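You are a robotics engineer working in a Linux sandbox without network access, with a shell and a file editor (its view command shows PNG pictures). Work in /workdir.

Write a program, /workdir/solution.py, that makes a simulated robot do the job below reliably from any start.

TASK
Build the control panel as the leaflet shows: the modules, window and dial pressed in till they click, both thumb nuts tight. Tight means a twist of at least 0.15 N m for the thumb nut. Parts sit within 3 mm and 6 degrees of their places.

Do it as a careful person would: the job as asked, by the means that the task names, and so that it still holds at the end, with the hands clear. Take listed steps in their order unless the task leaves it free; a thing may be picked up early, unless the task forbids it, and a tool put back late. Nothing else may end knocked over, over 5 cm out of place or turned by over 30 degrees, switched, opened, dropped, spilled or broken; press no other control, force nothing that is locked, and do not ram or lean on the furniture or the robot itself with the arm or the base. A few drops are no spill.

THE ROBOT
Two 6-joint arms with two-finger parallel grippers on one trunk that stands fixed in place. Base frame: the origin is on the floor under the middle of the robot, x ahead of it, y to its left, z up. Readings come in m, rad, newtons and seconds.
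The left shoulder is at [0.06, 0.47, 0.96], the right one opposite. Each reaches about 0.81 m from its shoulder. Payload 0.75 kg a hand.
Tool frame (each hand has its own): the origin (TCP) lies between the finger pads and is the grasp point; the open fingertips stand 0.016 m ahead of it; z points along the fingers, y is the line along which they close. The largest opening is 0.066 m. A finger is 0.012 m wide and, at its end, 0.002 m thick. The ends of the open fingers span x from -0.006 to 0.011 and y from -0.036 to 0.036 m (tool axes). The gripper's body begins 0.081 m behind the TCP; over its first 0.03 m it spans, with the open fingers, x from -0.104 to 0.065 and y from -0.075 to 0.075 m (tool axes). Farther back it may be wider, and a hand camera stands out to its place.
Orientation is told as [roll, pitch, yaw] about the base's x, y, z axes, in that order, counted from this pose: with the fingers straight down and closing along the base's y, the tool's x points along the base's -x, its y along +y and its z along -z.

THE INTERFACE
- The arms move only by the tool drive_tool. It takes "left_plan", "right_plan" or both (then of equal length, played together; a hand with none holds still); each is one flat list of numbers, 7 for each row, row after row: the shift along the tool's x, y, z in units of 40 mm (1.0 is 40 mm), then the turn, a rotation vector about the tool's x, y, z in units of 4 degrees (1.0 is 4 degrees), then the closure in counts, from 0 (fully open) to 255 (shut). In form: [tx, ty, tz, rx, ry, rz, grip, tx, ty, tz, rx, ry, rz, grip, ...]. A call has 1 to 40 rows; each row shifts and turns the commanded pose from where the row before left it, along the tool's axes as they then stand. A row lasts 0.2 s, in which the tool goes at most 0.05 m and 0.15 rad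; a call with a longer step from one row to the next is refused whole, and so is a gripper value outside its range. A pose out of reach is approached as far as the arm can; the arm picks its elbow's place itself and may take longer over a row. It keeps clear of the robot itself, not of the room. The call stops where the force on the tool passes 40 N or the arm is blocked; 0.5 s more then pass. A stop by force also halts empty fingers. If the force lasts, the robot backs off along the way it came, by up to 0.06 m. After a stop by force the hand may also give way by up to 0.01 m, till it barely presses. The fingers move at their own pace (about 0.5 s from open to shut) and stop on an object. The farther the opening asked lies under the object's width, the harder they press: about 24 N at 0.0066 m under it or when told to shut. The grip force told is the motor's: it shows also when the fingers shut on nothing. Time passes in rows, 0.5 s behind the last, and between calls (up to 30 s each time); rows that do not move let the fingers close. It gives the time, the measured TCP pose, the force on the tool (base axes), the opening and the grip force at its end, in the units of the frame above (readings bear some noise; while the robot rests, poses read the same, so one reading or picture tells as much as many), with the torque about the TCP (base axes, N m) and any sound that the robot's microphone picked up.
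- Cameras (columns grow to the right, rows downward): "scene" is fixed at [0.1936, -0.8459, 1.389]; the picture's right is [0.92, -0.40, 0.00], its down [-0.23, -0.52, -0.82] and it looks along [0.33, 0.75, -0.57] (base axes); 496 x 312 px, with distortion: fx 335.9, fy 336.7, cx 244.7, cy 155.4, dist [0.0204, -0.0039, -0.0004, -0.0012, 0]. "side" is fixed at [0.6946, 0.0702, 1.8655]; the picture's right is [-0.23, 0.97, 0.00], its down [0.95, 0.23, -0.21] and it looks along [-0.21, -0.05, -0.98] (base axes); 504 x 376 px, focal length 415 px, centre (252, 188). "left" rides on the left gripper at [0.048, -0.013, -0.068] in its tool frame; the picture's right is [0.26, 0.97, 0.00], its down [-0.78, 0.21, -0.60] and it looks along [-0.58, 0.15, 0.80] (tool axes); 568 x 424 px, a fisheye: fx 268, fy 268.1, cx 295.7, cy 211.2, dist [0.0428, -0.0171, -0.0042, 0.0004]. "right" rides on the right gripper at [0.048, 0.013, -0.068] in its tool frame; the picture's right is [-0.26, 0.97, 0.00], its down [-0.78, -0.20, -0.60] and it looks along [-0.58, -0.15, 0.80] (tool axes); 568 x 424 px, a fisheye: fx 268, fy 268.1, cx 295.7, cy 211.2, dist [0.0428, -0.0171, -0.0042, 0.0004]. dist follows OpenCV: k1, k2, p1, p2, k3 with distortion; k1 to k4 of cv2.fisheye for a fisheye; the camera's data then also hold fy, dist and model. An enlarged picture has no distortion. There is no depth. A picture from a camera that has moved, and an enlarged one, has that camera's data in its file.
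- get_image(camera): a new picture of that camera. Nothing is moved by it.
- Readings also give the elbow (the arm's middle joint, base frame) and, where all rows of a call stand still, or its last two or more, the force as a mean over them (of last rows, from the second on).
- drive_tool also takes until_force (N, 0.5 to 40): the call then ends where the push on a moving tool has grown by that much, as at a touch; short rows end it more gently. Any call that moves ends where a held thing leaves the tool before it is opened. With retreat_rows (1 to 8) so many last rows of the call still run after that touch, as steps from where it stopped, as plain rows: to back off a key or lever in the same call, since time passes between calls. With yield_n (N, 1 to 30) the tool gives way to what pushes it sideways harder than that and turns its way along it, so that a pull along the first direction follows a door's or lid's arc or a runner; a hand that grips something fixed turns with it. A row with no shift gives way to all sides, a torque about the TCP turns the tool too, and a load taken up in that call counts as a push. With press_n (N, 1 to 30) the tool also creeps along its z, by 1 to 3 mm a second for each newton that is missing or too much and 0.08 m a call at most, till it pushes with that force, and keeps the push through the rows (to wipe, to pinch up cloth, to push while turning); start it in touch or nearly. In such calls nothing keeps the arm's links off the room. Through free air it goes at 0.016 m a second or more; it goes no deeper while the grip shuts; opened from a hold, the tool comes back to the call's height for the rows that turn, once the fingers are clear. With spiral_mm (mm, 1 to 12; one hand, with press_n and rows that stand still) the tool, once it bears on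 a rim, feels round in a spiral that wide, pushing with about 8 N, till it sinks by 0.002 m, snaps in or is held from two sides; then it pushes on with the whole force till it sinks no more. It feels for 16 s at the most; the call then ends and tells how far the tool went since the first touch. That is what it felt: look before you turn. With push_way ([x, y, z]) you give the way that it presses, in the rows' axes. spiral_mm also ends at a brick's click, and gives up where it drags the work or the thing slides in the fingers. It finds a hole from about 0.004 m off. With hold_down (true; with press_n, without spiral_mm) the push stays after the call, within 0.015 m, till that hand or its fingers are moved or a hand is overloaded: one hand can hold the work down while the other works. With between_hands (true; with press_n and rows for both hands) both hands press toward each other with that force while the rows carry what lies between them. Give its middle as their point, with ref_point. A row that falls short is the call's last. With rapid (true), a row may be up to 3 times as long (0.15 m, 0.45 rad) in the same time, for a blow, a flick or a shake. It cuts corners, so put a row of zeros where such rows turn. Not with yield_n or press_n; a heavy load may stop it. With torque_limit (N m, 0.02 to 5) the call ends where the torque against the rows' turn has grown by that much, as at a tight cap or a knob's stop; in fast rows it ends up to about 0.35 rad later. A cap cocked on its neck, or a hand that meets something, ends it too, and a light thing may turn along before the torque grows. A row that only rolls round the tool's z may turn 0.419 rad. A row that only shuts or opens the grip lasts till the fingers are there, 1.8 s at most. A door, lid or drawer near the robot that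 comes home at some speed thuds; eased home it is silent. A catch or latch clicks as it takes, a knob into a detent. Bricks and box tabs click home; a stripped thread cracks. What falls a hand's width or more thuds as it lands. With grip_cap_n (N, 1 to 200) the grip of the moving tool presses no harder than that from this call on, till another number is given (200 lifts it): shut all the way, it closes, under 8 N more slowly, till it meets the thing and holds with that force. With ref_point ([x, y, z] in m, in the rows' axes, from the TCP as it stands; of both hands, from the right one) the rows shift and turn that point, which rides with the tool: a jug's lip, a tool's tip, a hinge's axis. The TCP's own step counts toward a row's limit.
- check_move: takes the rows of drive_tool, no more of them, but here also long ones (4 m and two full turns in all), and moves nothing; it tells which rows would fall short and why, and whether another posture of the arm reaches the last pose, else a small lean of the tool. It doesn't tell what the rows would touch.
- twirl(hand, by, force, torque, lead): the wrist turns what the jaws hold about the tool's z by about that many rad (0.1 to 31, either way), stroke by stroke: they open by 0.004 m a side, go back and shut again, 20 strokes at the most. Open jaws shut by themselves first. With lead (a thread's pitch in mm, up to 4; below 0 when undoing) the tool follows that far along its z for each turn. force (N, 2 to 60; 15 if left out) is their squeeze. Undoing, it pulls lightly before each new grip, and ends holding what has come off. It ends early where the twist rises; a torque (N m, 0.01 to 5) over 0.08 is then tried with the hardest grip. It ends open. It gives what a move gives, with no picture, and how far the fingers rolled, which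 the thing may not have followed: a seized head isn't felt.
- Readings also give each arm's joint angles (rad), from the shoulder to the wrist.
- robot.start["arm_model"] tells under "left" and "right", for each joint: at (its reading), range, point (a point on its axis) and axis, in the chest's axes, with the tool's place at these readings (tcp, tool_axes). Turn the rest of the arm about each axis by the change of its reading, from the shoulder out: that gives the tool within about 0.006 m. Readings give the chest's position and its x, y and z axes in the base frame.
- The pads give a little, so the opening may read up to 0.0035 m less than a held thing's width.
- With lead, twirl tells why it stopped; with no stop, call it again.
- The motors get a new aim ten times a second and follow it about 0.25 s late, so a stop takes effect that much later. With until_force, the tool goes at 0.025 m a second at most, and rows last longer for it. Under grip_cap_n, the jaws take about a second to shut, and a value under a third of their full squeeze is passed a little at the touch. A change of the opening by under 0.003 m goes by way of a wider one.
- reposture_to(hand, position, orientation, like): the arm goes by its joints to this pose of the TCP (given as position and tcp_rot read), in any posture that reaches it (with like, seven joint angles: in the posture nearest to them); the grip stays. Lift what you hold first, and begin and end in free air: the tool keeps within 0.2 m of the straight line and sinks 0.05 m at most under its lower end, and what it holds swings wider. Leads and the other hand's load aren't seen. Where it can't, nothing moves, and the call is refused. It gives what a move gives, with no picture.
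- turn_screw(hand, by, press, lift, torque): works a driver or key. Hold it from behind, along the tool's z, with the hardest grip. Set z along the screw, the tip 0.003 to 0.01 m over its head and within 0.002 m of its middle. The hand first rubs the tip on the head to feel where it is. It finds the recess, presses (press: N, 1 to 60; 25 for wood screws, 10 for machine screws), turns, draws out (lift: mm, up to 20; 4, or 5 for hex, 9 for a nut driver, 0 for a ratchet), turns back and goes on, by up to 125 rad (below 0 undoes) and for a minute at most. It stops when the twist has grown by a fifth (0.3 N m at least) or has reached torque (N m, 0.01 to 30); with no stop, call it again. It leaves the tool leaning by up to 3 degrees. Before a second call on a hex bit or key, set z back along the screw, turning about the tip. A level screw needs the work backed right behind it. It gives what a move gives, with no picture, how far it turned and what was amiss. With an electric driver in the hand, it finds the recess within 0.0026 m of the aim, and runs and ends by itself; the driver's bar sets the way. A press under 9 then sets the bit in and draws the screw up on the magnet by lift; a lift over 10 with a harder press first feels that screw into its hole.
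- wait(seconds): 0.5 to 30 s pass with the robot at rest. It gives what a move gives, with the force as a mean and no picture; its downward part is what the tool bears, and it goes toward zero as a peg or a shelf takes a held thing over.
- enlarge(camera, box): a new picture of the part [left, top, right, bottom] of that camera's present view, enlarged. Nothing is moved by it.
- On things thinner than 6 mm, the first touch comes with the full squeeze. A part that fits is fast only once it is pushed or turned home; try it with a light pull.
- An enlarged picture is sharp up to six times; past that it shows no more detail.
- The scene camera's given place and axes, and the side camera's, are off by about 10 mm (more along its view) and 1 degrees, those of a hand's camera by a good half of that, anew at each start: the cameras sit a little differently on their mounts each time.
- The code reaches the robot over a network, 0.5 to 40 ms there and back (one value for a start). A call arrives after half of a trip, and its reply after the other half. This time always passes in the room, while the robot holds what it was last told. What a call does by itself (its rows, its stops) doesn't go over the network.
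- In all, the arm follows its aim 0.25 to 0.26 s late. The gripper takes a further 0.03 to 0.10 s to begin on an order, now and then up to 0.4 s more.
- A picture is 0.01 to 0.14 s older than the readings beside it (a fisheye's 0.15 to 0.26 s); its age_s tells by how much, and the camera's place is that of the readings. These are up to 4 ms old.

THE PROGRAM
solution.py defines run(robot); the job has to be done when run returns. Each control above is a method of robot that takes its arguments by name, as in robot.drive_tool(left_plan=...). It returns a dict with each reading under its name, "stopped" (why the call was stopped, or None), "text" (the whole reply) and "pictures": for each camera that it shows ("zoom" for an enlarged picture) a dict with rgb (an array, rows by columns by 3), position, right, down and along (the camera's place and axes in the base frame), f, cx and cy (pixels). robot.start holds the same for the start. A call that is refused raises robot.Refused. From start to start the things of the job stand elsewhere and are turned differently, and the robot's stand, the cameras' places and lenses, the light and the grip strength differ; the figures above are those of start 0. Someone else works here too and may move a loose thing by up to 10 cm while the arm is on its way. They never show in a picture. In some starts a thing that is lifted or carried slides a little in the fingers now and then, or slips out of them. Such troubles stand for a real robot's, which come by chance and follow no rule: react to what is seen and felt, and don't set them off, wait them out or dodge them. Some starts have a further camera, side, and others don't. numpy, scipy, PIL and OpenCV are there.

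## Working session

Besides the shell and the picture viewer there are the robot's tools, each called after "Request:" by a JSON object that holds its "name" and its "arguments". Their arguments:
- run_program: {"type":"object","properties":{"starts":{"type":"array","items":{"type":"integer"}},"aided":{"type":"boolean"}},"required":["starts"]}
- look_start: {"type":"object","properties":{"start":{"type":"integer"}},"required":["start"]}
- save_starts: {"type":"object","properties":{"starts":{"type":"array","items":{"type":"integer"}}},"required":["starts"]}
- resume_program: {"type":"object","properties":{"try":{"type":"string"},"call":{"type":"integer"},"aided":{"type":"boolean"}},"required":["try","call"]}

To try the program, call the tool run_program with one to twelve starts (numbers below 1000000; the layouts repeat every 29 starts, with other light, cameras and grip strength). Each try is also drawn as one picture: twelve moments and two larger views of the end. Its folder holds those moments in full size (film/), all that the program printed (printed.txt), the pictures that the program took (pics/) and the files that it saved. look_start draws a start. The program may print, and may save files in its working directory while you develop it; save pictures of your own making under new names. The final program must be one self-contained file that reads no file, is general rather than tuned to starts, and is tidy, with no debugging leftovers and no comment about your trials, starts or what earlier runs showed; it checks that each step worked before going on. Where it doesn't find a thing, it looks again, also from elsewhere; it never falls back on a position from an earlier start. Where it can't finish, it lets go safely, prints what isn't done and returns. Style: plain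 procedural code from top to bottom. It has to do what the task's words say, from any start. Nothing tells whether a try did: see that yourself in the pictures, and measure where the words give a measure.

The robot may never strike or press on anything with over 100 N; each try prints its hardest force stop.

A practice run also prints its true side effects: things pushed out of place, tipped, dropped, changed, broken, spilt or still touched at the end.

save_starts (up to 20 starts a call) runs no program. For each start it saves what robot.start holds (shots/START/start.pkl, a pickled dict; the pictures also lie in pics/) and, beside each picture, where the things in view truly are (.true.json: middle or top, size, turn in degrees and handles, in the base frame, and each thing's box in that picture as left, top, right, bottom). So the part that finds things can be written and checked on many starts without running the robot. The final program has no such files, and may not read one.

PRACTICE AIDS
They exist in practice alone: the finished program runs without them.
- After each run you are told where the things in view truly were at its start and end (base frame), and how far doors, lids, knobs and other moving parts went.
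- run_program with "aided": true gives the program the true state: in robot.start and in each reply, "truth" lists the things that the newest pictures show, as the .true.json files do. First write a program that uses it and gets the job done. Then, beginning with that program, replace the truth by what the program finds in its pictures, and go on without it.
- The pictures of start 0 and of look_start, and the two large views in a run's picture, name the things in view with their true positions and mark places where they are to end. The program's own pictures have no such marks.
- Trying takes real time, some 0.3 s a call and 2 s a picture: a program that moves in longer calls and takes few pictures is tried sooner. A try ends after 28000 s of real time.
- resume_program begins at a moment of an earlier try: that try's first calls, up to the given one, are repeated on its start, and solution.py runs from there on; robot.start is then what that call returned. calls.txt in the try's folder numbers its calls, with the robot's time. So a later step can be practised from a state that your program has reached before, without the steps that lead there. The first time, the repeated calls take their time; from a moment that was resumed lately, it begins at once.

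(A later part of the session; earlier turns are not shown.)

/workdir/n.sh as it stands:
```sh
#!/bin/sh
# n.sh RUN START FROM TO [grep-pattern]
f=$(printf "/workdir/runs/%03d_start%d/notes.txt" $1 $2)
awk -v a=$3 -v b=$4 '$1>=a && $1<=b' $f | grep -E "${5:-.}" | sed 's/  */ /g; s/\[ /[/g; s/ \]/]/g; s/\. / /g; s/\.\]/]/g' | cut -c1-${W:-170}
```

```bash
cd /workdir; W=130 ./n.sh 38 146 1400 1745 'STEP|try|seated|TROUBLE|plan|hold|seat cost|tap|DONE' | head -90
```

```text
1420 DONE thumb nut []
1420 STEP 17 dial 0 call 1420 t=1739 cpu=134
1423 plan right 0.71 lean 9.73 width 46.00 stretch 382.86
1430 hold 0.89 [0.1 0.1 -1.1 -0.7 0.8 0.7]
1430 seat cost 0.34 detour 3.17
1433 hold 0.77 [0.1 -0 0.2 -0 -0 -0.1]
1449 STEP 17 dial 1 call 1449 t=1778 cpu=136
1456 seated? [-0 1.4 1.9] [0.2 0.1 0.1]
1456 tap dial 0.16
1469 DONE dial ['due', 'snap']
1469 STEP 18 window 0 call 1469 t=1806 cpu=142
1475 plan right 7.00 lean 9.16 width 32.00 stretch 577.95
1483 hold 0.72 [1.5 1.4 -1.6 -2 1.6 -0.5]
1483 seat cost 1000.00 detour 4.49
1486 hold 0.66 [0.2 0 0.1 -0.7 0.4 0.2]
1486 hold 0.66 [0.2 0 0.1 -0.7 0.4 0.2]
1491 STEP 18 window 1 call 1491 t=1843 cpu=151
1494 plan left 1.66 lean 19.02 width 32.00 stretch 530.46
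1502 hold 0.72 [-0.1 -0.3 -1.3 1.6 0.3 -0.7]
1502 seat cost 5.02 detour 4.99
1505 hold 0.65 [0 -0.4 -0.7 0.9 -0 -0.4]
1505 hold 0.65 [0 -0.4 -0.7 0.9 -0 -0.4]
1505 hold 0.65 [0.1 -0.4 -0.8 1.2 0 -0.5]
1519 try window 0 0 lean 20 -0.22 ['due']
1530 try window 1.70 0 lean 20 -0.22 ['due']
1539 try window -1.70 0 lean 20 0.32 ['due']
1542 hold 0.68 [-0 -0 -0.1 0.1 0 0]
1542 hold 0.68 [-0 -0 -0.1 0.1 0 0]
1554 try window 0 0 lean 20 0.27 ['due']
1566 try window 0.80 1.70 lean 20 0.54 ['due']
1580 try window 0.80 -1.70 lean 20 0.55 ['due']
1593 try window 3.30 0 lean 20 0.28 ['due']
1596 hold 0.70 [-0 0 -0 -0.2 -0.1 0.1]
1596 hold 0.70 [-0 0 -0 -0.2 -0.1 0.1]
1609 try window -1 1.70 lean 20 0.13 ['due']
1622 try window -1 -1.70 lean 20 0.34 ['due']
1639 try window -3.30 0 lean 20 0.11 ['due']
1650 try window 2.60 1.70 lean 20 1.36 ['due']
1659 try window 2.60 -1.70 lean 20 1.36 ['due']
1659 TROUBLE the window doesn't go into its seat
1668 STEP 18 window 2 call 1668 t=2091 cpu=156
1671 plan left 1.08 lean 14.43 width 32.00 stretch 528.02
1678 hold 0.77 [-2.6 -0 -0.3 -0.2 1.7 -0.3]
1678 seat cost 0.86 detour 4.19
1683 hold 0.71 [-0.3 0 0.4 0.1 -0.4 0.1]
1683 hold 0.71 [-0.3 0 0.4 0.1 -0.4 0.1]
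1698 try window 0 0 lean 16 -1.90 ['due']
1701 STEP 18 window 3 call 1701 t=2135 cpu=157
1705 seated? [-0.9 3.9 1.2] [1.5 0 0.4]
1705 plan left 2.29 lean 18.46 width 32.00 stretch 571.53
1713 hold 0.70 [-0.6 0.3 -1.2 -0.7 2.8 -1.2]
1713 hold 0.85 [1.5 -0.1 -1.9 0.7 0.4 -0.6]
1713 seat cost 5.23 detour 5.02
1716 hold 0.86 [-0.1 0 0 0.1 0.2 -0]
1733 try window 0 0 lean 19 -1.69 ['due']
1736 STEP 18 window 4 call 1736 t=2190 cpu=170
1740 seated? [0.5 -0.4 0] [0.5 0.1 0.6]
1740 tap window 0.65
```

```bash
cd /workdir; python3 v.py 38 146 1505 1542 1683 1716; python3 sh.py recognise; grep -n -i "window" src/20_parts.py | cut -c1-250; cat dev/rp.py
```

```text
def recognise(view, kind, guesses, shift, others=(), doubt=spread(4, 8), count=10):
    """The best of the guesses, each free to be shift mm off. The first, and so many promising ones, are fitted.

    Gives how convincing it is, and its pose.
    """
    model = kind["model"]
    scale = view["f"] / np.linalg.norm(carry(guesses[0], model["middle"]) - view["pose"][:3, 3])
    shrink = int(np.clip(min(model["radius"], 0.025) * scale / 18, 2, 8))
    slid = [slide(view, model, guess, shift * MM * scale, shrink, others) for guess in guesses]
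    best = sorted(slid, key=lambda s: -s[0] - likeliness(kind, s[1]))[:count]
    doubt, results = doubt / (1 + (0.4 * MM * scale) ** 2), []
    for pose, favour in [(guesses[0], 0.02), (slid[0][1], 0.02)] + [(pose, 0) for _, pose in best]:
        found = fit(view, model, pose, doubt, others, 3 * shrink + 4)
        found = fit(view, model, found["pose"], doubt, others, 8)
        score = found["share"] * min(1.0, 0.5 + 2.5 * colour_share(view, kind, found["pose"], IN_SHADOW))
        score *= 1 - buried_share(model, found["pose"], others)
        results.append((score + favour + likeliness(kind, found["pose"]), score, found["pose"]))
    _, score, pose = max(results, key=lambda r: r[0])
    return score + min(0, likeliness(kind, pose)), with_mark(view, pose) if model is DIAL else pose

66:WINDOW = shape(1.5, prism(0, 0, 70, 22, 0, 3, weight=(0, 0)), prism(0, 0, 80, 32, 3, 10.7, holes=[(0, 0, 71.4, 23)]))
114:    "window": kind(WINDOW, 2, (-0.25, 0.06, -0.08, 0.2, -3.5, -0.6),
129:    ("dial", (-85, 0, 34)), ("window", (32, 20, 30)),
# replay helpers: from rp import * ; view(run,n), state(run,n), draw(), sheet()
import sys; sys.path.insert(0,'/workdir/dev')
import an,glob,pickle,types
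from an import callpic,rundir,load
globals().update(an.lib()); U=np.repeat([MM,DEG],3); np.set_printoptions(precision=1,suppress=True,linewidth=200)
G=fit.__globals__; G['note']=lambda *a:None; G['show']=lambda *a:None; G['U']=U
def state(run,n):
    fs=sorted(glob.glob(rundir(run)+'/state*.pkl')); f=([fs[0]]+[f for f in fs if int(f[-8:-4])<=n])[-1]; b=pickle.load(open(f,'rb'))
    b['things']=[dict(KINDS[t['name']],**t) for t in b['things']]; return b
def full(b):
    K=b['station']; F=b['fixtures']=ground(K,MAP_SPOTS).astype(np.float32); stamp(F,STATION,K); stamp(F,LEAFLET,K@LEAFLET_STAND); return b
def view_of(run,n):
    p=callpic(run,n); L=an._L[run]; name=L[n][1]['camera']; a=[a for a in state(run,n)['arms'] if a['name']==name][0]
    r=[c[2] for c in L[:n] if 'left_position' in c[2]][-1]; a.setdefault('sounds',[]); take_readings(a,r)
    a['robot']=types.SimpleNamespace(enlarge=lambda **k:{'pictures':{'zoom':p}}); v=look(a,[.5,0,.75],.1); v['target']=on_level(v,np.array([v['free'].shape[::-1]])/2,.757)[0]; v['arm']=a; return v
def shown(run):
    o={}
    with open(rundir(run)+'/shown.pkl','rb') as f:
        while True:
            try: n,k,p,ot,s=pickle.load(f); o[n]=(k,p,[(KINDS[a]['model'],b) for a,b in ot],s)
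            except EOFError: return o
IM=[]
def draw(v,model,pose,text='',others=(),crop=100):
    im=(255*(np.clip(v['smooth'],0,255)/255)**.7).astype(np.uint8)[...,::-1].copy()
    if model:
        for u in outline(v,model,pose,others,limit=900)['pixels']: cv2.circle(im,tuple(int(x) for x in np.round(u*16)),12,(255,0,255),-1,cv2.LINE_AA,4)
    h,w=im.shape[:2]; i,j=h*(100-crop)//200,w*(100-crop)//200; IM.append((im[i:h-i,j:w-j],text))
def sheet(S=230):
    ims=[]
    for im,t in IM:
        k=S/max(im.shape[:2]); im=cv2.resize(im,(int(im.shape[1]*k),int(im.shape[0]*k)),interpolation=cv2.INTER_AREA); cv2.putText(im,t,(2,12),0,.45,(0,255,255),1); ims.append(np.pad(im,((0,S-im.shape[0]),(0,S-im.shape[1]),(0,0))))
    c=min(len(ims),1400//S); ims+=[ims[0]*0]*(-len(ims)%c); cv2.imwrite('/workdir/tmp/a.png',np.vstack([np.hstack(ims[i:i+c]) for i in range(0,len(ims),c)]))[ WARN:0@0.006] global loadsave.cpp:1063 imwrite_ Unsupported depth image for selected encoder is fallbacked to CV_8U.
```

View /workdir/tmp/a.png

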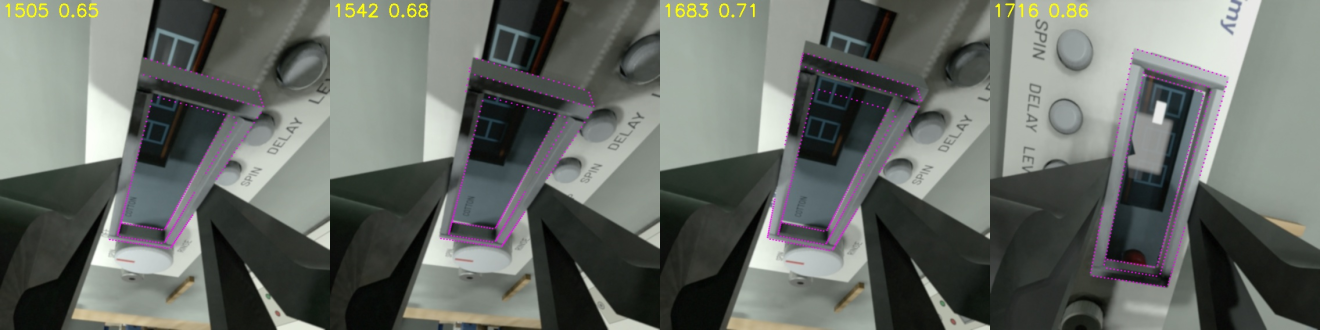

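```bash
cd /workdir; cat src/00_head.py src/40_arms.py src/50_looking.py
```

```text
"""Builds the control panel of the leaflet with two arms and their hand cameras."""
import re
from contextlib import suppress

import cv2
import numpy as np
from scipy import ndimage
from scipy.optimize import least_squares
from scipy.spatial.transform import Rotation

MM = 0.001
DEG = np.pi / 180
X, Y, Z = np.eye(3)


# ---------------------------------------------------------------- poses

def unit(v):
    return v / (np.linalg.norm(v, axis=-1, keepdims=True) + 1e-12)


def turn(vector):
    return cv2.Rodrigues(np.asarray(vector, float))[0]


def turn_vector(rotation):
    return Rotation.from_matrix(rotation).as_rotvec()


def frame(rotation=None, place=(0, 0, 0)):
    pose = np.eye(4)
    if rotation is not None:
        pose[:3, :3] = rotation
    pose[:3, 3] = place
    return pose


def inverse(pose):
    return frame(pose[:3, :3].T, -pose[:3, :3].T @ pose[:3, 3])


def carry(pose, points):
    return points @ pose[:3, :3].T + pose[:3, 3]


def nudged(pose, step):
    """The pose shifted by step[:3] and turned about its origin by step[3:], in the outer axes."""
    return frame(turn(step[3:]) @ pose[:3, :3], pose[:3, 3] + step[:3])


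def shifted(pose, shift):
    return frame(pose[:3, :3], pose[:3, 3] + shift)


def difference(pose, other):
    """The step that nudges other onto pose."""
    return np.r_[pose[:3, 3] - other[:3, 3], turn_vector(pose[:3, :3] @ other[:3, :3].T)]


def yaw_of(pose):
    return np.arctan2(pose[1, 0], pose[0, 0])


def spread(shift, angle):
    """Covariance of a step, from standard deviations in mm and degrees, for all axes or for each."""
    return np.diag(np.r_[np.ones(3) * shift * MM, np.ones(3) * angle * DEG] ** 2)


# ---------------------------------------------------------------- the arms

JOINTS = [0, 1, 3, 4, 5, 6]
TOOL_DOWN = np.diag([-1.0, 1.0, -1.0])
TOOL_LENGTH = 0.2
ARM_LENGTH = 0.606
HAND_RADIUS = 0.135
FULL_GAP = 0.066
STIFFNESS = np.array([70, 220, 200, 50, 60, 20])
# How far a joint's command has to lead it to turn it backward, and forward; and how that grows with the reach.
LAG = np.array([[-4.8, -7, -18, -2.5, -3, -4], [5, 6, -2.5, 1.5, 0.8, 4.5]]) * 1e-3
LAG_BY_REACH = np.array([[0, -59, 0, 0, 0, 0], [0, -29, 0, 0, 0, 0]]) * 1e-3


def chain(arm, angles):
    """The tool's pose at these joint angles, and its derivative by them."""
    pose, axes, points = np.eye(4), [], []
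    for axis, point, angle in zip(arm["axes"], arm["points"], angles - arm["at"]):
        axes.append(pose[:3, :3] @ axis)
        points.append(carry(pose, point))
        rotation = turn(axis * angle)
        pose = pose @ frame(rotation, point - rotation @ point)
    pose = pose @ arm["tool"]
    return pose, np.hstack([np.cross(axes, pose[:3, 3] - points), axes]).T


def solve(arm, pose, angles):
    """The joint angles near the given ones that bring the tool to the pose."""
    for _ in range(8):
        reached, slope = chain(arm, angles)
        step = np.linalg.solve(slope.T @ slope + 1e-6 * np.eye(6), slope.T @ difference(pose, reached))
        angles = angles + step / max(1, np.abs(step).max() / 0.4)
        if np.abs(step).max() < 2e-3:
            break
    return angles


def take_readings(arm, reply):
    name = arm["name"]
    rotation = Rotation.from_euler("xyz", reply[name + "_tcp_rot"]).as_matrix() @ TOOL_DOWN
    arm["read"] = frame(rotation, reply[name + "_position"])
    arm["angles"] = solve(arm, arm["read"], np.array(reply[name + "_joint angles"])[JOINTS])
    arm["gap"] = reply[name + "_finger_gap"]
    arm["sounds"] += re.findall("snap|pop", str(reply.get("heard")))


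def make_arm(robot, name):
    model = robot.start["arm_model"][name]
    chest = frame(np.transpose(robot.start["chest axes"]), robot.start["chest position"])
    arm = {"robot": robot, "name": name, "grip": 0, "lag": np.zeros(6), "in step": False, "sounds": [],
           "errors": np.zeros(12), "white": np.full(3, 4.8), "rack": frame(None, 9 * X),
           "at": np.array(model["at"])[JOINTS], "points": carry(chest, np.array(model["point"])[JOINTS]),
           "axes": unit(np.array(model["axis"])[JOINTS] @ chest[:3, :3].T),
           "tool": chest @ frame(turn(turn_vector(np.transpose(model["tool_axes"]))), model["tcp"])}
    arm["shoulder"] = arm["points"][1]
    take_readings(arm, robot.start)
    arm["lens"] = robot.start["pictures"][name]
    arm["mount"] = inverse(arm["read"]) @ picture_pose(arm["lens"])
    return arm


def tool_pose(arm):
    """Where the tool truly is, allowing for the joints' zero errors."""
    return chain(arm, arm["angles"] + arm["errors"][:6])[0]


def drive(arm, aims, rest=0, **options):
    """Commands the joint angles in aims one row each, then rests for so many rows."""
    last, plan = chain(arm, arm["angles"] + arm["lag"])[0], []
    for angles in aims:
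        pose = chain(arm, angles)[0]
        step = inverse(last) @ pose
        shift, vector = step[:3, 3], turn_vector(step[:3, :3])
        count = int(max(np.linalg.norm(shift) / 0.049, np.linalg.norm(vector) / (0.44 if "rapid" in options else 0.148))) + 1
        for k in range(count):
            plan += [*(turn(-vector * k / count) @ shift / count / 0.04), *(vector / count / (4 * DEG)), arm["grip"]]
        last = pose
    plan += [0, 0, 0, 0, 0, 0, arm["grip"]] * rest
    aim = aims[-1] if len(aims) else arm["angles"] + arm["lag"]
    for first in range(0, len(plan), 280):
        rows = [float(number) for number in plan[first:first + 280]]
        reply = arm["robot"].drive_tool(**{arm["name"] + "_plan": rows}, **options)
        take_readings(arm, reply)
        arm["lag"] = aim - arm["angles"]
        if reply["stopped"]:
            arm["lag"], arm["in step"] = np.zeros(6), False
            raise RuntimeError(reply["stopped"])
        if "out of reach" in reply["text"]:
            arm["lag"], arm["in step"] = np.clip(arm["lag"], *(LAG + 0.5 * LAG_BY_REACH)), False
            raise RuntimeError(f"the {arm['name']} arm falls short")
    return reply


def get_in_step(arm):
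    """Commands outright the pose that the rows should add up to, since their sum drifts and a stop cuts it short."""
    aim = arm["angles"] + arm["lag"]
    pose = chain(arm, aim)[0]
    with suppress(arm["robot"].Refused):
        take_readings(arm, arm["robot"].reposture_to(
            hand=arm["name"], position=pose[:3, 3].tolist(), like=np.insert(aim, 2, 0).tolist(),
            orientation=Rotation.from_matrix(pose[:3, :3] @ TOOL_DOWN).as_euler("xyz").tolist()))
        arm["lag"], arm["in step"] = aim - arm["angles"], True


def toward_shoulder(arm, point):
    return unit((arm["shoulder"] - point) * [1, 1, 0])


def lean_and_twist(arm, pose):
    """The tool's lean from the upright, and its roll from having the camera toward the shoulder."""
    axis = np.cross(-Z, pose[:3, 2])
    lean = unit(axis) * np.arctan2(np.linalg.norm(axis), -pose[2, 2])
    side = turn(-lean) @ pose[:3, 0]
    inward = arm["shoulder"] - carry(pose, -TOOL_LENGTH * Z)
    return lean, np.arctan2(inward[0] * side[1] - inward[1] * side[0], inward[:2] @ side[:2])


def posed(arm, place, lean, twist):
    leaning = turn(lean)
    inward = arm["shoulder"] - place - TOOL_LENGTH * leaning[:, 2]
    return frame(leaning @ turn(Z * (np.arctan2(-inward[1], -inward[0]) + twist)) @ TOOL_DOWN, place)


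def from_rack(arm, tools, shifts=0.0):
    """The level way from the rack beside the bench to the body of the hand."""
    body = carry(inverse(arm["rack"]), tools[..., :3, 3] - 0.11 * tools[..., :3, 2] + shifts)
    return np.minimum(body[..., :2], -1e-6) @ arm["rack"][:3, :2].T


def between(arm, start, end, pace=1.0):
    """The poses of a straight move, one for each row, bent where it would overstretch the arm or near the rack."""
    ends = [np.hstack([pose[:3, 3], *lean_and_twist(arm, pose)]) for pose in (start, end)]
    change = ends[1] - ends[0]
    angle = max(np.linalg.norm(change[3:]), np.linalg.norm(difference(end, start)[3:]))
    count = int(max(np.linalg.norm(change[:3]) / 0.04, angle / 0.13) / pace) + 1
    for state in np.linspace(*ends, count + 1)[1:]:
        pose = posed(arm, state[:3], state[3:6], state[6])
        away = from_rack(arm, pose)
        pose = shifted(pose, unit(away) * max(0, HAND_RADIUS - np.linalg.norm(away)))
        wrist = carry(pose, -TOOL_LENGTH * Z) - arm["shoulder"]
        yield shifted(pose, unit(wrist) * min(0, ARM_LENGTH - 0.007 - np.linalg.norm(wrist)))


def play_of(arm, pose):
    return LAG + LAG_BY_REACH * np.linalg.norm((carry(pose, -0.15 * Z) - arm["shoulder"])[:2])


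def push(arm, targets, rest=0, **options):
    """Leads the tool through (pose, force) pairs, one a row.

    Each joint's command leads it by enough to overcome its friction, and to press with the force by its softness.
    """
    angles, before, lag, aims = arm["angles"] + arm["errors"][:6], arm["angles"], arm["lag"], []
    for pose, force in targets:
        angles = solve(arm, pose, angles)
        aim = angles - arm["errors"][:6] + force @ chain(arm, angles)[1][:3] / STIFFNESS
        before, lag = aim, np.clip(lag + 8 * (aim - before), *play_of(arm, pose))
        aims.append(aim + lag)
    return drive(arm, aims, rest, **options)


def move(arm, *poses, pace=1.0, rest=0):
    """Takes the tool along straight lines through the poses."""
    if not arm["in step"]:
        get_in_step(arm)
    legs = zip((tool_pose(arm), *poses), poses)
    push(arm, [(pose, np.zeros(3)) for start, end in legs for pose in between(arm, start, end, pace)], rest)


def steer(arm, shift, yaw):
    """Shifts and turns the tool a little. The arm only sinks; the wrist, which has the least friction, does the rest."""
    tool, slope = chain(arm, arm["angles"] + arm["errors"][:6])
    along = tool[:3, 2]
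    swing = np.cross(along, shift - Z * (shift @ along) / along[2]) / TOOL_LENGTH
    swing += along * (yaw - swing[2]) * along[2]
    drive(arm, [arm["angles"] + arm["lag"] + np.linalg.solve(slope, np.r_[shift, swing])])


def set_gap(arm, gap):
    """Sets the opening that the next rows ask for."""
    arm["grip"] = float(np.clip(255 * (1 - gap / FULL_GAP), 0, 255))


# ---------------------------------------------------------------- looking with the hands

REACH = 0.585


def finger_shape(gap):
    """The fingers' outline as the hand's own camera sees it."""
    rows = []
    for side in (-1, 1):
        corner = on_finger(FINGER, side, gap)
        for i, j, outward, face, count in ((0, 4, -X, -side * Y, 24), (0, 1, Z, -side * Y, 10), (2, 6, side * Y, X, 24)):
            for point in np.linspace(corner[i], corner[j], 2 * count + 1)[1::2]:
                rows.append([*point, *unit(corner[j] - corner[i]), *outward, *face, 0, -1, 1])
    return {"edges": np.array(rows), "solids": []}


def picture_pose(picture):
    axes = np.transpose([picture["right"], picture["down"], picture["along"]])
    return frame(turn(turn_vector(axes)), picture["position"])


def camera_mount(arm, errors):
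    return nudged(arm["mount"], errors[6:])


def look(arm, points, margin=0.0):
    """An enlarged picture of the points, and of margin metres round them, ready for fitting."""
    lens = arm["lens"]
    mount = camera_mount(arm, arm["errors"])
    seen = carry(inverse(tool_pose(arm) @ mount), np.atleast_2d(points))
    angle = np.arctan2(np.linalg.norm(seen[:, :2], axis=1), seen[:, 2])[:, None].clip(0, 1.2)
    radius = lens["f"] * angle * np.polyval([*lens["dist"][::-1], 1], angle ** 2)
    pixels = [lens["cx"], lens["cy"]] + radius * unit(seen[:, :2])
    border = lens["f"] * np.arctan(margin / np.linalg.norm(seen, axis=1, keepdims=True))
    height, width = lens["rgb"].shape[:2]
    low = np.clip((pixels - border).min(0), [50, 0], [width - 110, height - 80])
    high = np.clip((pixels + border).max(0), low + 80, [width - 30, height])
    picture = arm["robot"].enlarge(camera=arm["name"], box=[float(v) for v in (*low, *high)])["pictures"]["zoom"]
    view = dict(make_view(picture, tool_pose(arm) @ mount), target=np.atleast_2d(points).mean(0), white=arm["white"])
    covered = np.zeros(view["free"].shape, np.uint8)
    for side in (-1, 1):
        for piece in (FINGER, KNUCKLE):
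            corners = project(view, carry(inverse(mount), on_finger(piece, side, arm["gap"])))
            cv2.fillConvexPoly(covered, cv2.convexHull(corners.clip(-2e4, 2e4).astype(np.int32)), 1)
    view["free"] = cv2.distanceTransform(1 - covered, cv2.DIST_L2, 3) > 2 + 0.006 * view["f"]
    return view


def stretch(arm, poses):
    """How far the wrist lies from the shoulder."""
    return np.linalg.norm(poses[..., :3, 3] - TOOL_LENGTH * poses[..., :3, 2] - arm["shoulder"], axis=-1)


def viewpoint(arm, target, distance, twist=0.0, lean=-12.0, roll=0.0, slant=20.0):
    """A pose in reach from which the camera sees the target, slant degrees off the fingers' direction.

    The tool leans outward by lean degrees, or by more where the target is too far for that.
    """
    eye = camera_mount(arm, arm["errors"])[:3, 3]
    spot = eye + distance * (np.cos(slant * DEG) * Z - np.sin(slant * DEG) * unit(eye * [1, 1, 0]))
    outward = unit((target - arm["shoulder"]) * [1, 1, 0])
    for lean in np.arange(lean, 60, 2):
        leaning = (lean * np.cross(-Z, outward) + roll * outward) * DEG
        pose = posed(arm, target, leaning, twist * DEG)
        pose = shifted(pose, target - carry(pose, spot))
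        if stretch(arm, pose) < REACH - 0.015:
            break
    return pose


def park(arm):
    """Takes the arm up and aside, clear of the other one."""
    pose = tool_pose(arm)
    wrist = carry(pose, -TOOL_LENGTH * Z) - arm["shoulder"]
    raised = unit(wrist * [1, 1, 0]) * min(np.linalg.norm(wrist[:2]), 0.53) + max(wrist[2], 0.13) * Z
    home = posed(arm, arm["shoulder"] + [0.28, 0, 0.02], np.zeros(3), 0.0)
    if np.linalg.norm(difference(home, pose)[:3]) > 0.04:
        move(arm, shifted(pose, raised - wrist), home)


# ---------------------------------------------------------------- calibration

BENCH_GUESS = 0.75
# Views of the board: distance, twist, lean, roll, slant.
CALIBRATION_VIEWS = [(0.24, 0, -10, 0, 20), (0.22, 35, 5, 8, 20), (0.20, 80, -5, 18, 22), (0.21, 135, 22, 0, 18),
                     (0.18, 45, 22, -14, 12), (0.21, -25, -12, -16, 22), (0.20, -85, 12, 0, 20)]


def green_patch(view):
    """Poses at which the largest green patch of the picture could be the board."""
    red, green, blue = np.log(view["smooth"] + 6).transpose(2, 0, 1)
    lit = green > np.median(green)
    patch = (green - red > np.median((green - red)[lit]) + 0.2) & (green - blue > np.median((green - blue)[lit]) + 0.1)
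    labels, count = ndimage.label(ndimage.binary_closing(ndimage.binary_opening(patch), iterations=4))
    if not count:
        return []
    pixels = np.argwhere(labels == 1 + np.argmax(np.bincount(labels.ravel())[1:]))[:, ::-1]
    middle, sides, angle = cv2.minAreaRect(on_level(view, pixels, BENCH_GUESS + 0.01)[:, :2].astype(np.float32))
    yaw = angle * DEG + (np.pi / 2 if sides[1] > sides[0] else 0)
    eye = view["pose"][:3, 3]
    return [frame(turn(Z * (yaw + half)), eye + scale * ([*middle, BENCH_GUESS + 0.01] - eye))
            for scale in (1, 0.296 / max(*sides, 0.15)) for half in (0, np.pi)]


def calibrate(arms, sightings, board):
    """The joints' zero errors, the cameras' mounting errors and the board's pose that explain the sightings."""
    scale = np.r_[np.tile(np.r_[np.array([2, 1, 1, 3, 3, 3]) * DEG, [6 * MM] * 3, [0.7 * DEG] * 3], len(arms)),
                  [50 * MM] * 3, 2 * DEG, 2 * DEG, 20 * DEG]
    level = frame(turn(Z * yaw_of(board)), board[:3, 3])

    def misfits(x):
        x = x * scale
        result = []
        for k, angles, seen, weights in sightings:
            errors = x[12 * k:12 * k + 12]
            camera = camera_mount(arms[k], errors)
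            if angles is not None:
                camera = inverse(nudged(level, x[-6:])) @ chain(arms[k], angles + errors[:6])[0] @ camera
            misfit = weights @ difference(camera @ seen, np.eye(4))
            result.append(misfit / (1 + misfit @ misfit / 25) ** 0.25)
        return np.r_[np.concatenate(result), x / scale]

    start = np.r_[np.concatenate([arm["errors"] for arm in arms]), difference(board, level)]
    x = least_squares(misfits, start / scale, max_nfev=8).x * scale
    for k, arm in enumerate(arms):
        arm["errors"] = x[12 * k:12 * k + 12]
    return nudged(level, x[-6:])


def sighting(view, found, noise):
    """A fitted pose in the camera's frame, and weights for its misfit in the thing's own axes."""
    axes = np.kron(np.eye(2), found["pose"][:3, :3])
    doubt = np.linalg.inv(axes.T @ found["information"] @ axes + np.eye(6)) + noise
    return inverse(view["pose"]) @ found["pose"], np.linalg.cholesky(np.linalg.inv(doubt)).T


def sight_fingers(arm, views):
    """Sightings of the fingers in (view, gap) pairs, at the one place that suits all the views best."""
    pairs = [(dict(view, pose=arm["mount"], free=np.ones_like(view["free"]), maps={}), finger_shape(gap)) for view, gap in views]
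    guesses = [seek(*pair, np.eye(4), shift, 0, tilt=0.7)["pose"] for pair in pairs for shift in (8, 16)]
    fits = max(([fit(*pair, guess, spread(2, 0.5), reach=6) for pair in pairs] for guess in guesses),
               key=lambda fits: sum(found["share"] for found in fits))
    note(" fingers", np.array([10 * found["share"] for found in fits]))
    return [sighting(view, found, spread(0.15, 0.1)) for (view, _), found in zip(pairs, fits) if found["share"] > 0.7]


def find_board(arm):
    for aside, twist in ((0, 45), (0.2, 45), (-0.2, 45), (0.1, 0), (-0.1, 0), (0.35, 80), (-0.35, 80)):
        target = np.array([0.45, aside, BENCH_GUESS])
        move(arm, viewpoint(arm, target, 0.34, np.sign(arm["shoulder"][1]) * twist), rest=2)
        guesses = green_patch(look(arm, target, 0.4))
        if guesses:
            view = look(arm, carry(guesses[0], BOARD["corners"]), 0.03)
            found = max((seek(view, BOARD, guess, 25, 4) for guess in guesses), key=lambda f: f["share"])
            note("board", found["share"])
            if found["share"] > 0.55:
                return found["pose"]
    raise RuntimeError("the circuit board isn't found")


def calibrate_arms(arms):
    """Each hand looks at the board and at its own fingers from several sides. Gives the board's pose."""
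    sightings = []
    for arm in arms[::-1]:
        park(arm)
    for k, arm in enumerate(arms):
        park(arms[1 - k])
        side = np.sign(arm["shoulder"][1])
        expected = find_board(arm)
        board = board if k else expected
        good, views = 0, []
        for n, (distance, twist, lean, roll, slant) in enumerate(CALIBRATION_VIEWS):
            arm["grip"] = 90 * (n % 2)
            target = expected[:3, 3] + side * 0.05 * Y
            move(arm, viewpoint(arm, target, distance, side * twist, lean, side * roll, slant), rest=2)
            view = look(arm, [target, carry(tool_pose(arm), np.array([-0.06, 0, 0.12]))], 0.12)
            views.append((view, arm["gap"]))
            found = seek(view, BOARD, expected, *((20, 3) if good < 3 else (8, 0)))
            if found["share"] > 0.55:
                sightings.append((k, arm["angles"], *sighting(view, found, spread(0.5, 0.13))))
                expected = board = calibrate(arms, sightings, board)
                good += 1
        fingers = sight_fingers(arm, views)
        note("good views", good)
        if good < 4 or not fingers:
            raise RuntimeError(f"the {arm['name']} hand doesn't see the circuit board and its fingers well enough")
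        sightings += [(k, None, *seen) for seen in fingers]
        board = calibrate(arms, sightings, board)
    return board
```

```bash
cd /workdir; cat src/60_knowing.py; cat dev/lint.py; grep -n -E "note\(|show\(|truth\(|calls\(" src/10* src/20* src/30* src/35* src/45* | cut -c1-170
```

```text
# ---------------------------------------------------------------- keeping track of the things

def new_thing(name, pose=None):
    return dict(KINDS[name], name=name, pose=pose, seat=None, handled=False, upended=False, failed=[])


def things_named(bench, name):
    return [thing for thing in bench["things"] if thing["name"] == name]


def middle_of(thing):
    return carry(thing["pose"], thing["model"]["middle"])


def is_near(thing, point, distance):
    return thing["pose"] is not None and np.linalg.norm(middle_of(thing) - point) < distance


def is_large(thing):
    return thing["model"]["radius"] > 0.1


def neighbours(bench, thing, pose):
    """The things that may hide some of the thing at that pose."""
    return [(other["model"], other["pose"]) for other in bench["things"]
            if other is not thing and other["pose"] is not None
            and np.linalg.norm(other["pose"][:3, 3] - pose[:3, 3]) < thing["model"]["radius"] + other["model"]["radius"] + 0.04]


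def nearest_arm(bench, point):
    return min(bench["arms"], key=lambda arm: np.linalg.norm(point - arm["shoulder"])
               + 0.3 * np.linalg.norm(point - tool_pose(arm)[:3, 3]))


def travel(bench, arm, pose):
    """Takes the tool and its load over all obstacles to the pose, or as near above it as there is room."""
    for other in bench["arms"]:
        if other is not arm:
            park(other)
    hold, start = bench["hold"], tool_pose(arm)
    points = np.vstack([hand_points(gap) for gap in (arm["gap"], FULL_GAP * (1 - arm["grip"] / 255))])
    if hold:
        points = np.vstack([points, carry(inverse(hold["grip"]), hold["thing"]["model"]["skin"])])
    heights = widened(height_map(bench, [hold["thing"]] if hold else []), 15)
    heights = np.maximum(heights, bench["station"][2, 3] + 0.022)

    def least_height(tool):
        spots = carry(tool, points)
        return tool[2, 3] + (heights[cells(spots)] - spots[:, 2]).max()

    top = max(least_height(tool) for tool in between(arm, start, pose, 0.4)) + 0.018
    over = [shifted(tool, max(top - tool[2, 3], 0) * Z) for tool in (start, pose)]
    get_in_step(arm)
    move(arm, *over, pose, rest=2)
    if np.linalg.norm(difference(pose, tool_pose(arm))[:3]) > 8 * MM:
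        note(" astray", difference(pose, tool_pose(arm)) / U)
        get_in_step(arm)
        move(arm, pose, rest=2)
    if hold:
        hold["thing"]["pose"] = tool_pose(arm) @ inverse(hold["grip"])


def look_at(bench, arm, target, distance, margin, twist=0.0, lean=-5.0, roll=0.0):
    """Takes an open hand's camera to about that distance from the target, and looks."""
    heights = widened(height_map(bench), 15)
    for distance in distance + np.arange(0, 0.1, 0.01):
        pose = viewpoint(arm, target, distance, twist, lean, roll, 17)
        points = carry(pose, hand_points(FULL_GAP))
        if (points[:, 2] > heights[cells(points)] + 0.012).all():
            break
    set_gap(arm, FULL_GAP)
    travel(bench, arm, pose)
    return look(arm, target, margin)


def survey(bench, shift=0.0, twist=0.0, rows=(-0.13, 0.04)):
    """Pictures of the bench from above, apart from where the leaflet stands."""
    targets = [carry(bench["station"], np.array([x, y, 0]))
               for x in np.arange(-0.45, 0.5, 0.18) + shift for y in rows if y < 0.1 or abs(x) > 0.2]
    views = []
    for arm in bench["arms"][::-1]:
        for target in sorted((t for t in targets if t[1] * arm["shoulder"][1] > 0), key=lambda t: abs(t[1])):
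            x, y, _ = target - arm["shoulder"]
            views.append(look_at(bench, arm, target, 0.29, 0.16, twist - np.arctan2(y, x) / DEG))
    return views


def is_taken(bench, thing, pose):
    """Whether something else is known to be where the thing is guessed to be."""
    middle = carry(pose, thing["model"]["middle"])
    x, y, _ = carry(inverse(bench["station"]), middle)
    behind = middle + 0.018 * bench["station"][:3, 1]
    if abs(x) > 0.57 or bench["fixtures"][cells(behind)] > bench["station"][2, 3] + 0.012:
        return True
    if any(np.hypot(*(body["section"][0][:2] - [x, y])) < 11 * MM for body in STATION["solids"]):
        return True
    if any(name == thing["name"] and np.linalg.norm((spot - middle)[:2]) < 0.01 for name, spot in bench["mistakes"]):
        return True
    return not is_large(thing) and any(
        (np.abs(carry(inverse(other["pose"]), middle) - other["model"]["middle"]) < other["model"]["size"] / 2
         + 0.02 * np.abs(other["pose"][2, :3])).all()
        for other in bench["things"] if other["pose"] is not None and not (thing["handled"] and is_large(other)))


def search(bench, views, things):
    """Gives the things the most convincing poses that the views show for them.

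    Where two kinds claim one place, the one that has less to fall back on gets it.
    """
    options = []
    for thing in things:
        thing["pose"] = None
    for name in dict.fromkeys(thing["name"] for thing in things):
        alike, guesses, found = [thing for thing in things if thing["name"] == name], [], []
        thing = max(alike, key=lambda thing: thing["handled"])
        for score, pose in scan([views] if is_large(thing) else [[view] for view in views], thing, bench["station"]):
            known = any(np.linalg.norm(difference(pose, other)[:3]) < 8 * MM for _, other in guesses)
            if (len(guesses) < len(alike) + 7 and not known and not is_taken(bench, thing, pose)
                    and is_on_table(views, bench["station"], pose)):
                guesses.append((score, pose))
        for score, guess in guesses[:1 if is_large(thing) else None]:
            support, pose = (1, guess) if is_large(thing) else identify(views, thing, guess, neighbours(bench, thing, guess))
            if score + support > 1.45:
                found.append((score + support, pose))
        found.sort(key=lambda option: -option[0])
        middles = np.array([carry(pose, thing["model"]["middle"]) for _, pose in found])
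        scores = [score for k, (score, _) in enumerate(found) if (np.linalg.norm(middles[:k] - middles[k], axis=1) > 0.014).all()]
        spare = (scores[len(alike):] + [1.45])[0]
        options += [(score + 0.5 * max(score - spare, 0) + 0.6 * (thing["model"]["radius"] > 0.02), score, alike, pose)
                    for score, pose in found]
    for _, score, alike, pose in sorted(options, key=lambda option: -option[0]):
        thing = next((thing for thing in alike if thing["pose"] is None and not is_taken(bench, thing, pose)), None)
        if thing:
            thing["pose"] = pose
            note(" search", thing["name"], score, middle_of(thing) / MM)


def take_stock(arms, board):
    """Finds the station round the board, and the things on it."""
    station = frame(turn(-Z * np.pi / 2), board[:3, 3] + [0.137, 0, -0.009])
    bench = {"arms": arms, "station": station, "hold": None, "mistakes": [], "sounds": [], "lane": [],
             "fixtures": np.full(MAP_SPOTS.shape[:2], station[2, 3], np.float32),
             "things": [new_thing("housing"), new_thing("circuit board", board)] + [new_thing(s[0]) for s in STEPS[1:]]}
    for arm in arms:
        arm["rack"], arm["sounds"] = station @ RACK_CORNER, bench["sounds"]
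    views = survey(bench)
    station = bench["station"] = scan([views], KINDS["station"], station, np.arange(-110, -70, 0.5) * DEG)[0][1]
    bench["fixtures"] = ground(station, MAP_SPOTS).astype(np.float32)
    stamp(bench["fixtures"], STATION, station)
    stamp(bench["fixtures"], LEAFLET, station @ LEAFLET_STAND)
    x, y = np.mgrid[-0.44:0.44:0.01, -0.21:0.1:0.01].reshape(2, -1)
    mat = carry(station, np.c_[x, y, 0 * x][np.abs(x) > 0.16])
    for arm in arms:
        arm["rack"] = station @ RACK_CORNER
        seen = [(view, pixels_of(view, mat)) for view in views if view["white"] is arm["white"]]
        colours = np.log(np.vstack([sample(v["smooth"], p[None])[0, in_sight(v, p)] for v, p in seen]) + 6)
        arm["white"][:] = np.median(colours - colours[:, 1:2], 0) + np.percentile(colours[:, 1], 70)
        note("arm", arm["errors"][:6] / DEG, arm["errors"][6:] / U, np.exp(arm["white"]))
    for large in (True, False):
        search(bench, views, [t for t in bench["things"] if t["pose"] is None and is_large(t) == large])
    return bench


def close_guesses(thing, pose, thorough):
    """The poses to try for a thing that lies about where the pose is."""
    model = thing["model"]
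    if is_large(thing):
        tilts = (0, -3, 3, -6, 6, -10, 10)[:7 if thorough else 3]
        return [nudged(pose, np.r_[rise * MM * Z, pose[:3, :3] @ [2 * a, b, yaw] * DEG])
                for rise in (0, 7, -7) for a in tilts for b in tilts for yaw in (0, -1.5, 1.5)]
    spot, foot = carry(pose, model["middle"]), carry(pose, model["skin"])[:, 2].min()
    return [pose] + [resting(model, rotation, spot, foot) for rotation in orientations(thing, 15 if thorough else 90)]


def tipped(thing, pose, angle):
    """The pose turned end over end by so many degrees. A block turns about its nearly square face."""
    return reoriented(thing["model"], pose, pose[:3, :3] @ turn(angle * DEG * (X if thing["model"] is RELAY else Y)))


def tidied(thing, pose):
    """Of the poses that look alike, the one with its top where it is thought to be, and if it is round, with its y level."""
    step = 90 if thing["name"] in BLOCKS else 180 if thing["reversible"] else 360
    top = thing["pose"][:3, 2] + (0 if thing["upended"] else 2) * Z
    pose = max((tipped(thing, pose, angle) for angle in range(0, 360, step)), key=lambda pose: pose[:3, 2] @ top)
    if len(thing["alike"]) >= 24:
        pose = pose @ frame(turn(Z * np.arctan2(pose[2, 1], pose[2, 0])))
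    return pose


def with_dot(view, pose):
    """The buzzer's pose with its top at the end that has the light dot, and whether an end shows at all."""
    facing = unit(view["pose"][:3, 3] - pose[:3, 3]) @ pose[:3, 2]
    ends = [pose, reoriented(BUZZER, pose, pose[:3, :3] @ turn(np.pi * X))][::1 if facing > 0 else -1]
    ring = rim((np.array([0, 0, 1, 1]), True), 0.4)[0]
    spots = (np.array([0.6, 3.6])[:, None, None] * ring + 15 * Z) * MM
    dot, face = np.median(np.log(sample(view["smooth"], pixels_of(view, carry(ends[0], spots))).mean(2) + 6), axis=1)
    note(" dot", facing, dot - face)
    return ends[int(dot - face < 0.15)], abs(facing) > 0.3


def grounded(bench, view, thing, pose):
    """The pose slid along the line of sight so that the thing neither floats nor sinks into the bench."""
    skin = carry(pose, thing["model"]["skin"])
    floating = (skin[:, 2] - widened(height_map(bench, [thing]), 6)[cells(skin)]).min() - 3 * MM
    sunk = ground(bench["station"], skin + 0.01 * unit(skin - pose[:3, 3])).min() - skin[:, 2].min() - 4 * MM
    sight = view["pose"][:3, 3] - pose[:3, 3]
    return shifted(pose, sight / sight[2] * (max(sunk, 0) - max(floating, 0)))


def examine(bench, thing):
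    """Looks closely at where the thing should be, if need be from several sides. Tells whether it is there."""
    arm, pose, model, earlier = nearest_arm(bench, middle_of(thing)), thing["pose"], thing["model"], []
    for count, *angles in ((10, 0, 0, 0), (130, 70, 12, 9), (130, -70, 12, -9), (130, 0, 22, 0)):
        view = look_at(bench, arm, carry(pose, model["middle"]), 0.14 + 0.7 * model["radius"], model["radius"] + 0.022, *angles)
        others = neighbours(bench, thing, pose)
        score, found = recognise(view, thing, close_guesses(thing, pose, False), 12, others)
        if score < 0.75:
            other = recognise(view, thing, close_guesses(thing, pose, True), 15, others, count=count // (1 + 5 * is_large(thing)))
            score, found = other if other[0] > score + 0.06 else (score, found)
        found, top_known = with_dot(view, found) if model is BUZZER else (found, True)
        found = tidied(thing, found if is_large(thing) else grounded(bench, view, thing, found))
        middle, axis = carry(found, model["middle"]), found[:3, 2]
        note(" examine", thing["name"], arm["name"], score, (middle - middle_of(thing)) / MM,
             "tilt", np.arccos(found[2, 2]) / DEG, "foot", (carry(found, model["skin"])[:, 2].min() - bench["station"][2, 3]) / MM)
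        show(view, model, found, others, score)
        agreed = any(np.linalg.norm(middle - place) < 5 * MM and axis @ way > 0.98 for place, way in earlier)
        if score > 0.72 and axis[2] > 0.98 or score > (0.72 if is_large(thing) else 0.55) and agreed and top_known:
            thing["pose"] = found
            return True
        if score > 0.55:
            earlier += [(middle, axis), (middle, -axis)][:1 + (thing["reversible"] or not top_known)]
            pose = found
    return False


def find(bench, thing):
    """Makes sure of the thing's pose: looks where it was, then round there, then over the whole bench."""
    last = None if thing["pose"] is None else middle_of(thing)
    if last is not None and examine(bench, thing):
        return
    for attempt in range(last is None, 4):
        if attempt:
            views = survey(bench, (-0.045, 0.045, 0)[attempt - 1], (-30, 30, 90)[attempt - 1], (-0.15, 0.02, 0.19))
        else:
            last[2] = bench["station"][2, 3]
            views = [look_at(bench, nearest_arm(bench, last), last, 0.27, 0.16, twist) for twist in (-45, 45)]
        bench["mistakes"] = []
        rivals = [other for other in bench["things"] if other["seat"] is None and not is_large(other)]
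        for k in range(2):
            known = [(other, other["pose"]) for other in rivals if other is not thing]
            search(bench, views, rivals if attempt > 1 and not k and not is_large(thing) else [thing])
            for other, pose in known:
                if other["pose"] is None and pose is not None and not is_taken(bench, other, pose):
                    other["pose"] = pose
            if thing["pose"] is None:
                break
            if examine(bench, thing):
                return
            bench["mistakes"].append((thing["name"], middle_of(thing)))
    thing["pose"] = None
    raise LookupError(f"the {thing['name']} isn't found")


def place_panel(bench, pose):
    """Moves the housing and all that is fitted to it."""
    for thing in bench["things"]:
        if thing["seat"] is not None:
            thing["pose"] = pose @ thing["seat"]


def panel_top(bench):
    """The uppermost large part of the panel."""
    return [thing for thing in bench["things"] if thing["seat"] is not None and is_large(thing)][-1]


def levelled(bench, pose, seat):
    """The pose of a large part, set level and to the height that its seat has while the housing stands on the mat."""
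    return frame(turn(Z * yaw_of(pose)), [*pose[:2, 3], bench["station"][2, 3] + seat[2, 3]])


def sight_panel(bench, view):
    """Brings the panel's pose up to date from a view. Tells whether the view shows it."""
    top = panel_top(bench)
    others, level = neighbours(bench, top, top["pose"]), levelled(bench, top["pose"], top["seat"])
    for shift, angle, needed in ((7, 1.5, 0.75), (24, 9, 0.55)):
        found = seek(view, top["model"], level, shift, angle, others, 0.3)
        if top["model"] is HOUSING:
            # The bare housing's edges are too dark and too much alike to show its height.
            guesses = (level, levelled(bench, found["pose"], top["seat"]))
            fits = [fit(view, HOUSING, guess, spread([3, 3, 0.1], [0.3, 0.3, 1]), others) for guess in guesses]
            found = fits[int(fits[1]["share"] > fits[0]["share"] + 0.04)]
        note(" panel", found["share"], difference(found["pose"], level) / U)
        doubt = np.linalg.inv(found["information"] + np.linalg.inv(spread(10, [0.3, 0.3, 1])))
        standing = found["pose"][2, 2] > 0.999 and abs(found["pose"][2, 3] - level[2, 3]) < 6 * MM
        if found["share"] > needed and np.trace(doubt[:3, :3]) < (1.5 * MM) ** 2 and standing:
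            place_panel(bench, found["pose"] @ inverse(top["seat"]))
            show(view, top["model"], found["pose"], others, found["share"])
            return True
    show(view, top["model"], found["pose"], others, found["share"])
    return False


def find_panel(bench):
    """Looks at the panel from above, and seeks it if it has been moved."""
    top, last = panel_top(bench), bench["things"][0]["pose"]
    for twist in (0, 60, -60):
        view = look_at(bench, nearest_arm(bench, middle_of(top)), middle_of(top), 0.26, 0.2, twist)
        if sight_panel(bench, view):
            return
        yaws = yaw_of(last) + np.arange(-60, 60, 1.5) * DEG
        for _, pose in scan([[view]], top, shifted(bench["station"], top["seat"][2, 3] * Z), yaws)[:4]:
            place_panel(bench, pose @ inverse(top["seat"]))
            if sight_panel(bench, view):
                return
        place_panel(bench, last)
    raise RuntimeError("the panel isn't where it was")


def find_front(bench):
    """Turns the housing's frame so that its front is the long wall with the light label."""
    housing = bench["things"][0]
    find(bench, housing)
    if housing["pose"][0, 1] < 0:
        housing["pose"] = housing["pose"] @ frame(turn(np.pi * Z))
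    x, z = np.mgrid[-60:61:2, 6:15:2] * MM
    wall = carry(housing["pose"], np.dstack([x, 0 * x - 51 * MM, z]))
    view = look_at(bench, nearest_arm(bench, wall[30, 2]), wall[30, 2], 0.2, 0.08, lean=25)
    light = np.log(sample(view["smooth"], pixels_of(view, wall)).mean(2) + 6)
    contrast = np.median(light[np.abs(x) < 0.024]) - np.median(light[np.abs(x) > 0.032])
    note(" label", contrast)
    housing["seat"] = np.eye(4)
    if contrast < 0.2:
        housing["pose"] = housing["pose"] @ frame(turn(np.pi * Z))
import ast,builtins,sys,symtable
src=open('/workdir/solution.py').read(); top=symtable.symtable(src,'s','exec'); G={s.get_name() for s in top.get_symbols() if s.is_assigned() or s.is_imported() or s.is_namespace()}|set(dir(builtins)); used={s.get_name() for s in top.get_symbols() if s.is_referenced()}
def w(t):
    for s in t.get_symbols():
        if s.is_global() and s.is_referenced():
            used.add(s.get_name())
            if s.get_name() not in G: print('undefined',s.get_name(),'in',t.get_name())
    for c in t.get_children(): w(c)
w(top)
if len(sys.argv)>1: print('unused',[g for g in G-used-set(dir(builtins))])
src/35_finding.py:181:    note(" mark", redness.max(), np.arctan2(-x, y) / DEG)
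```

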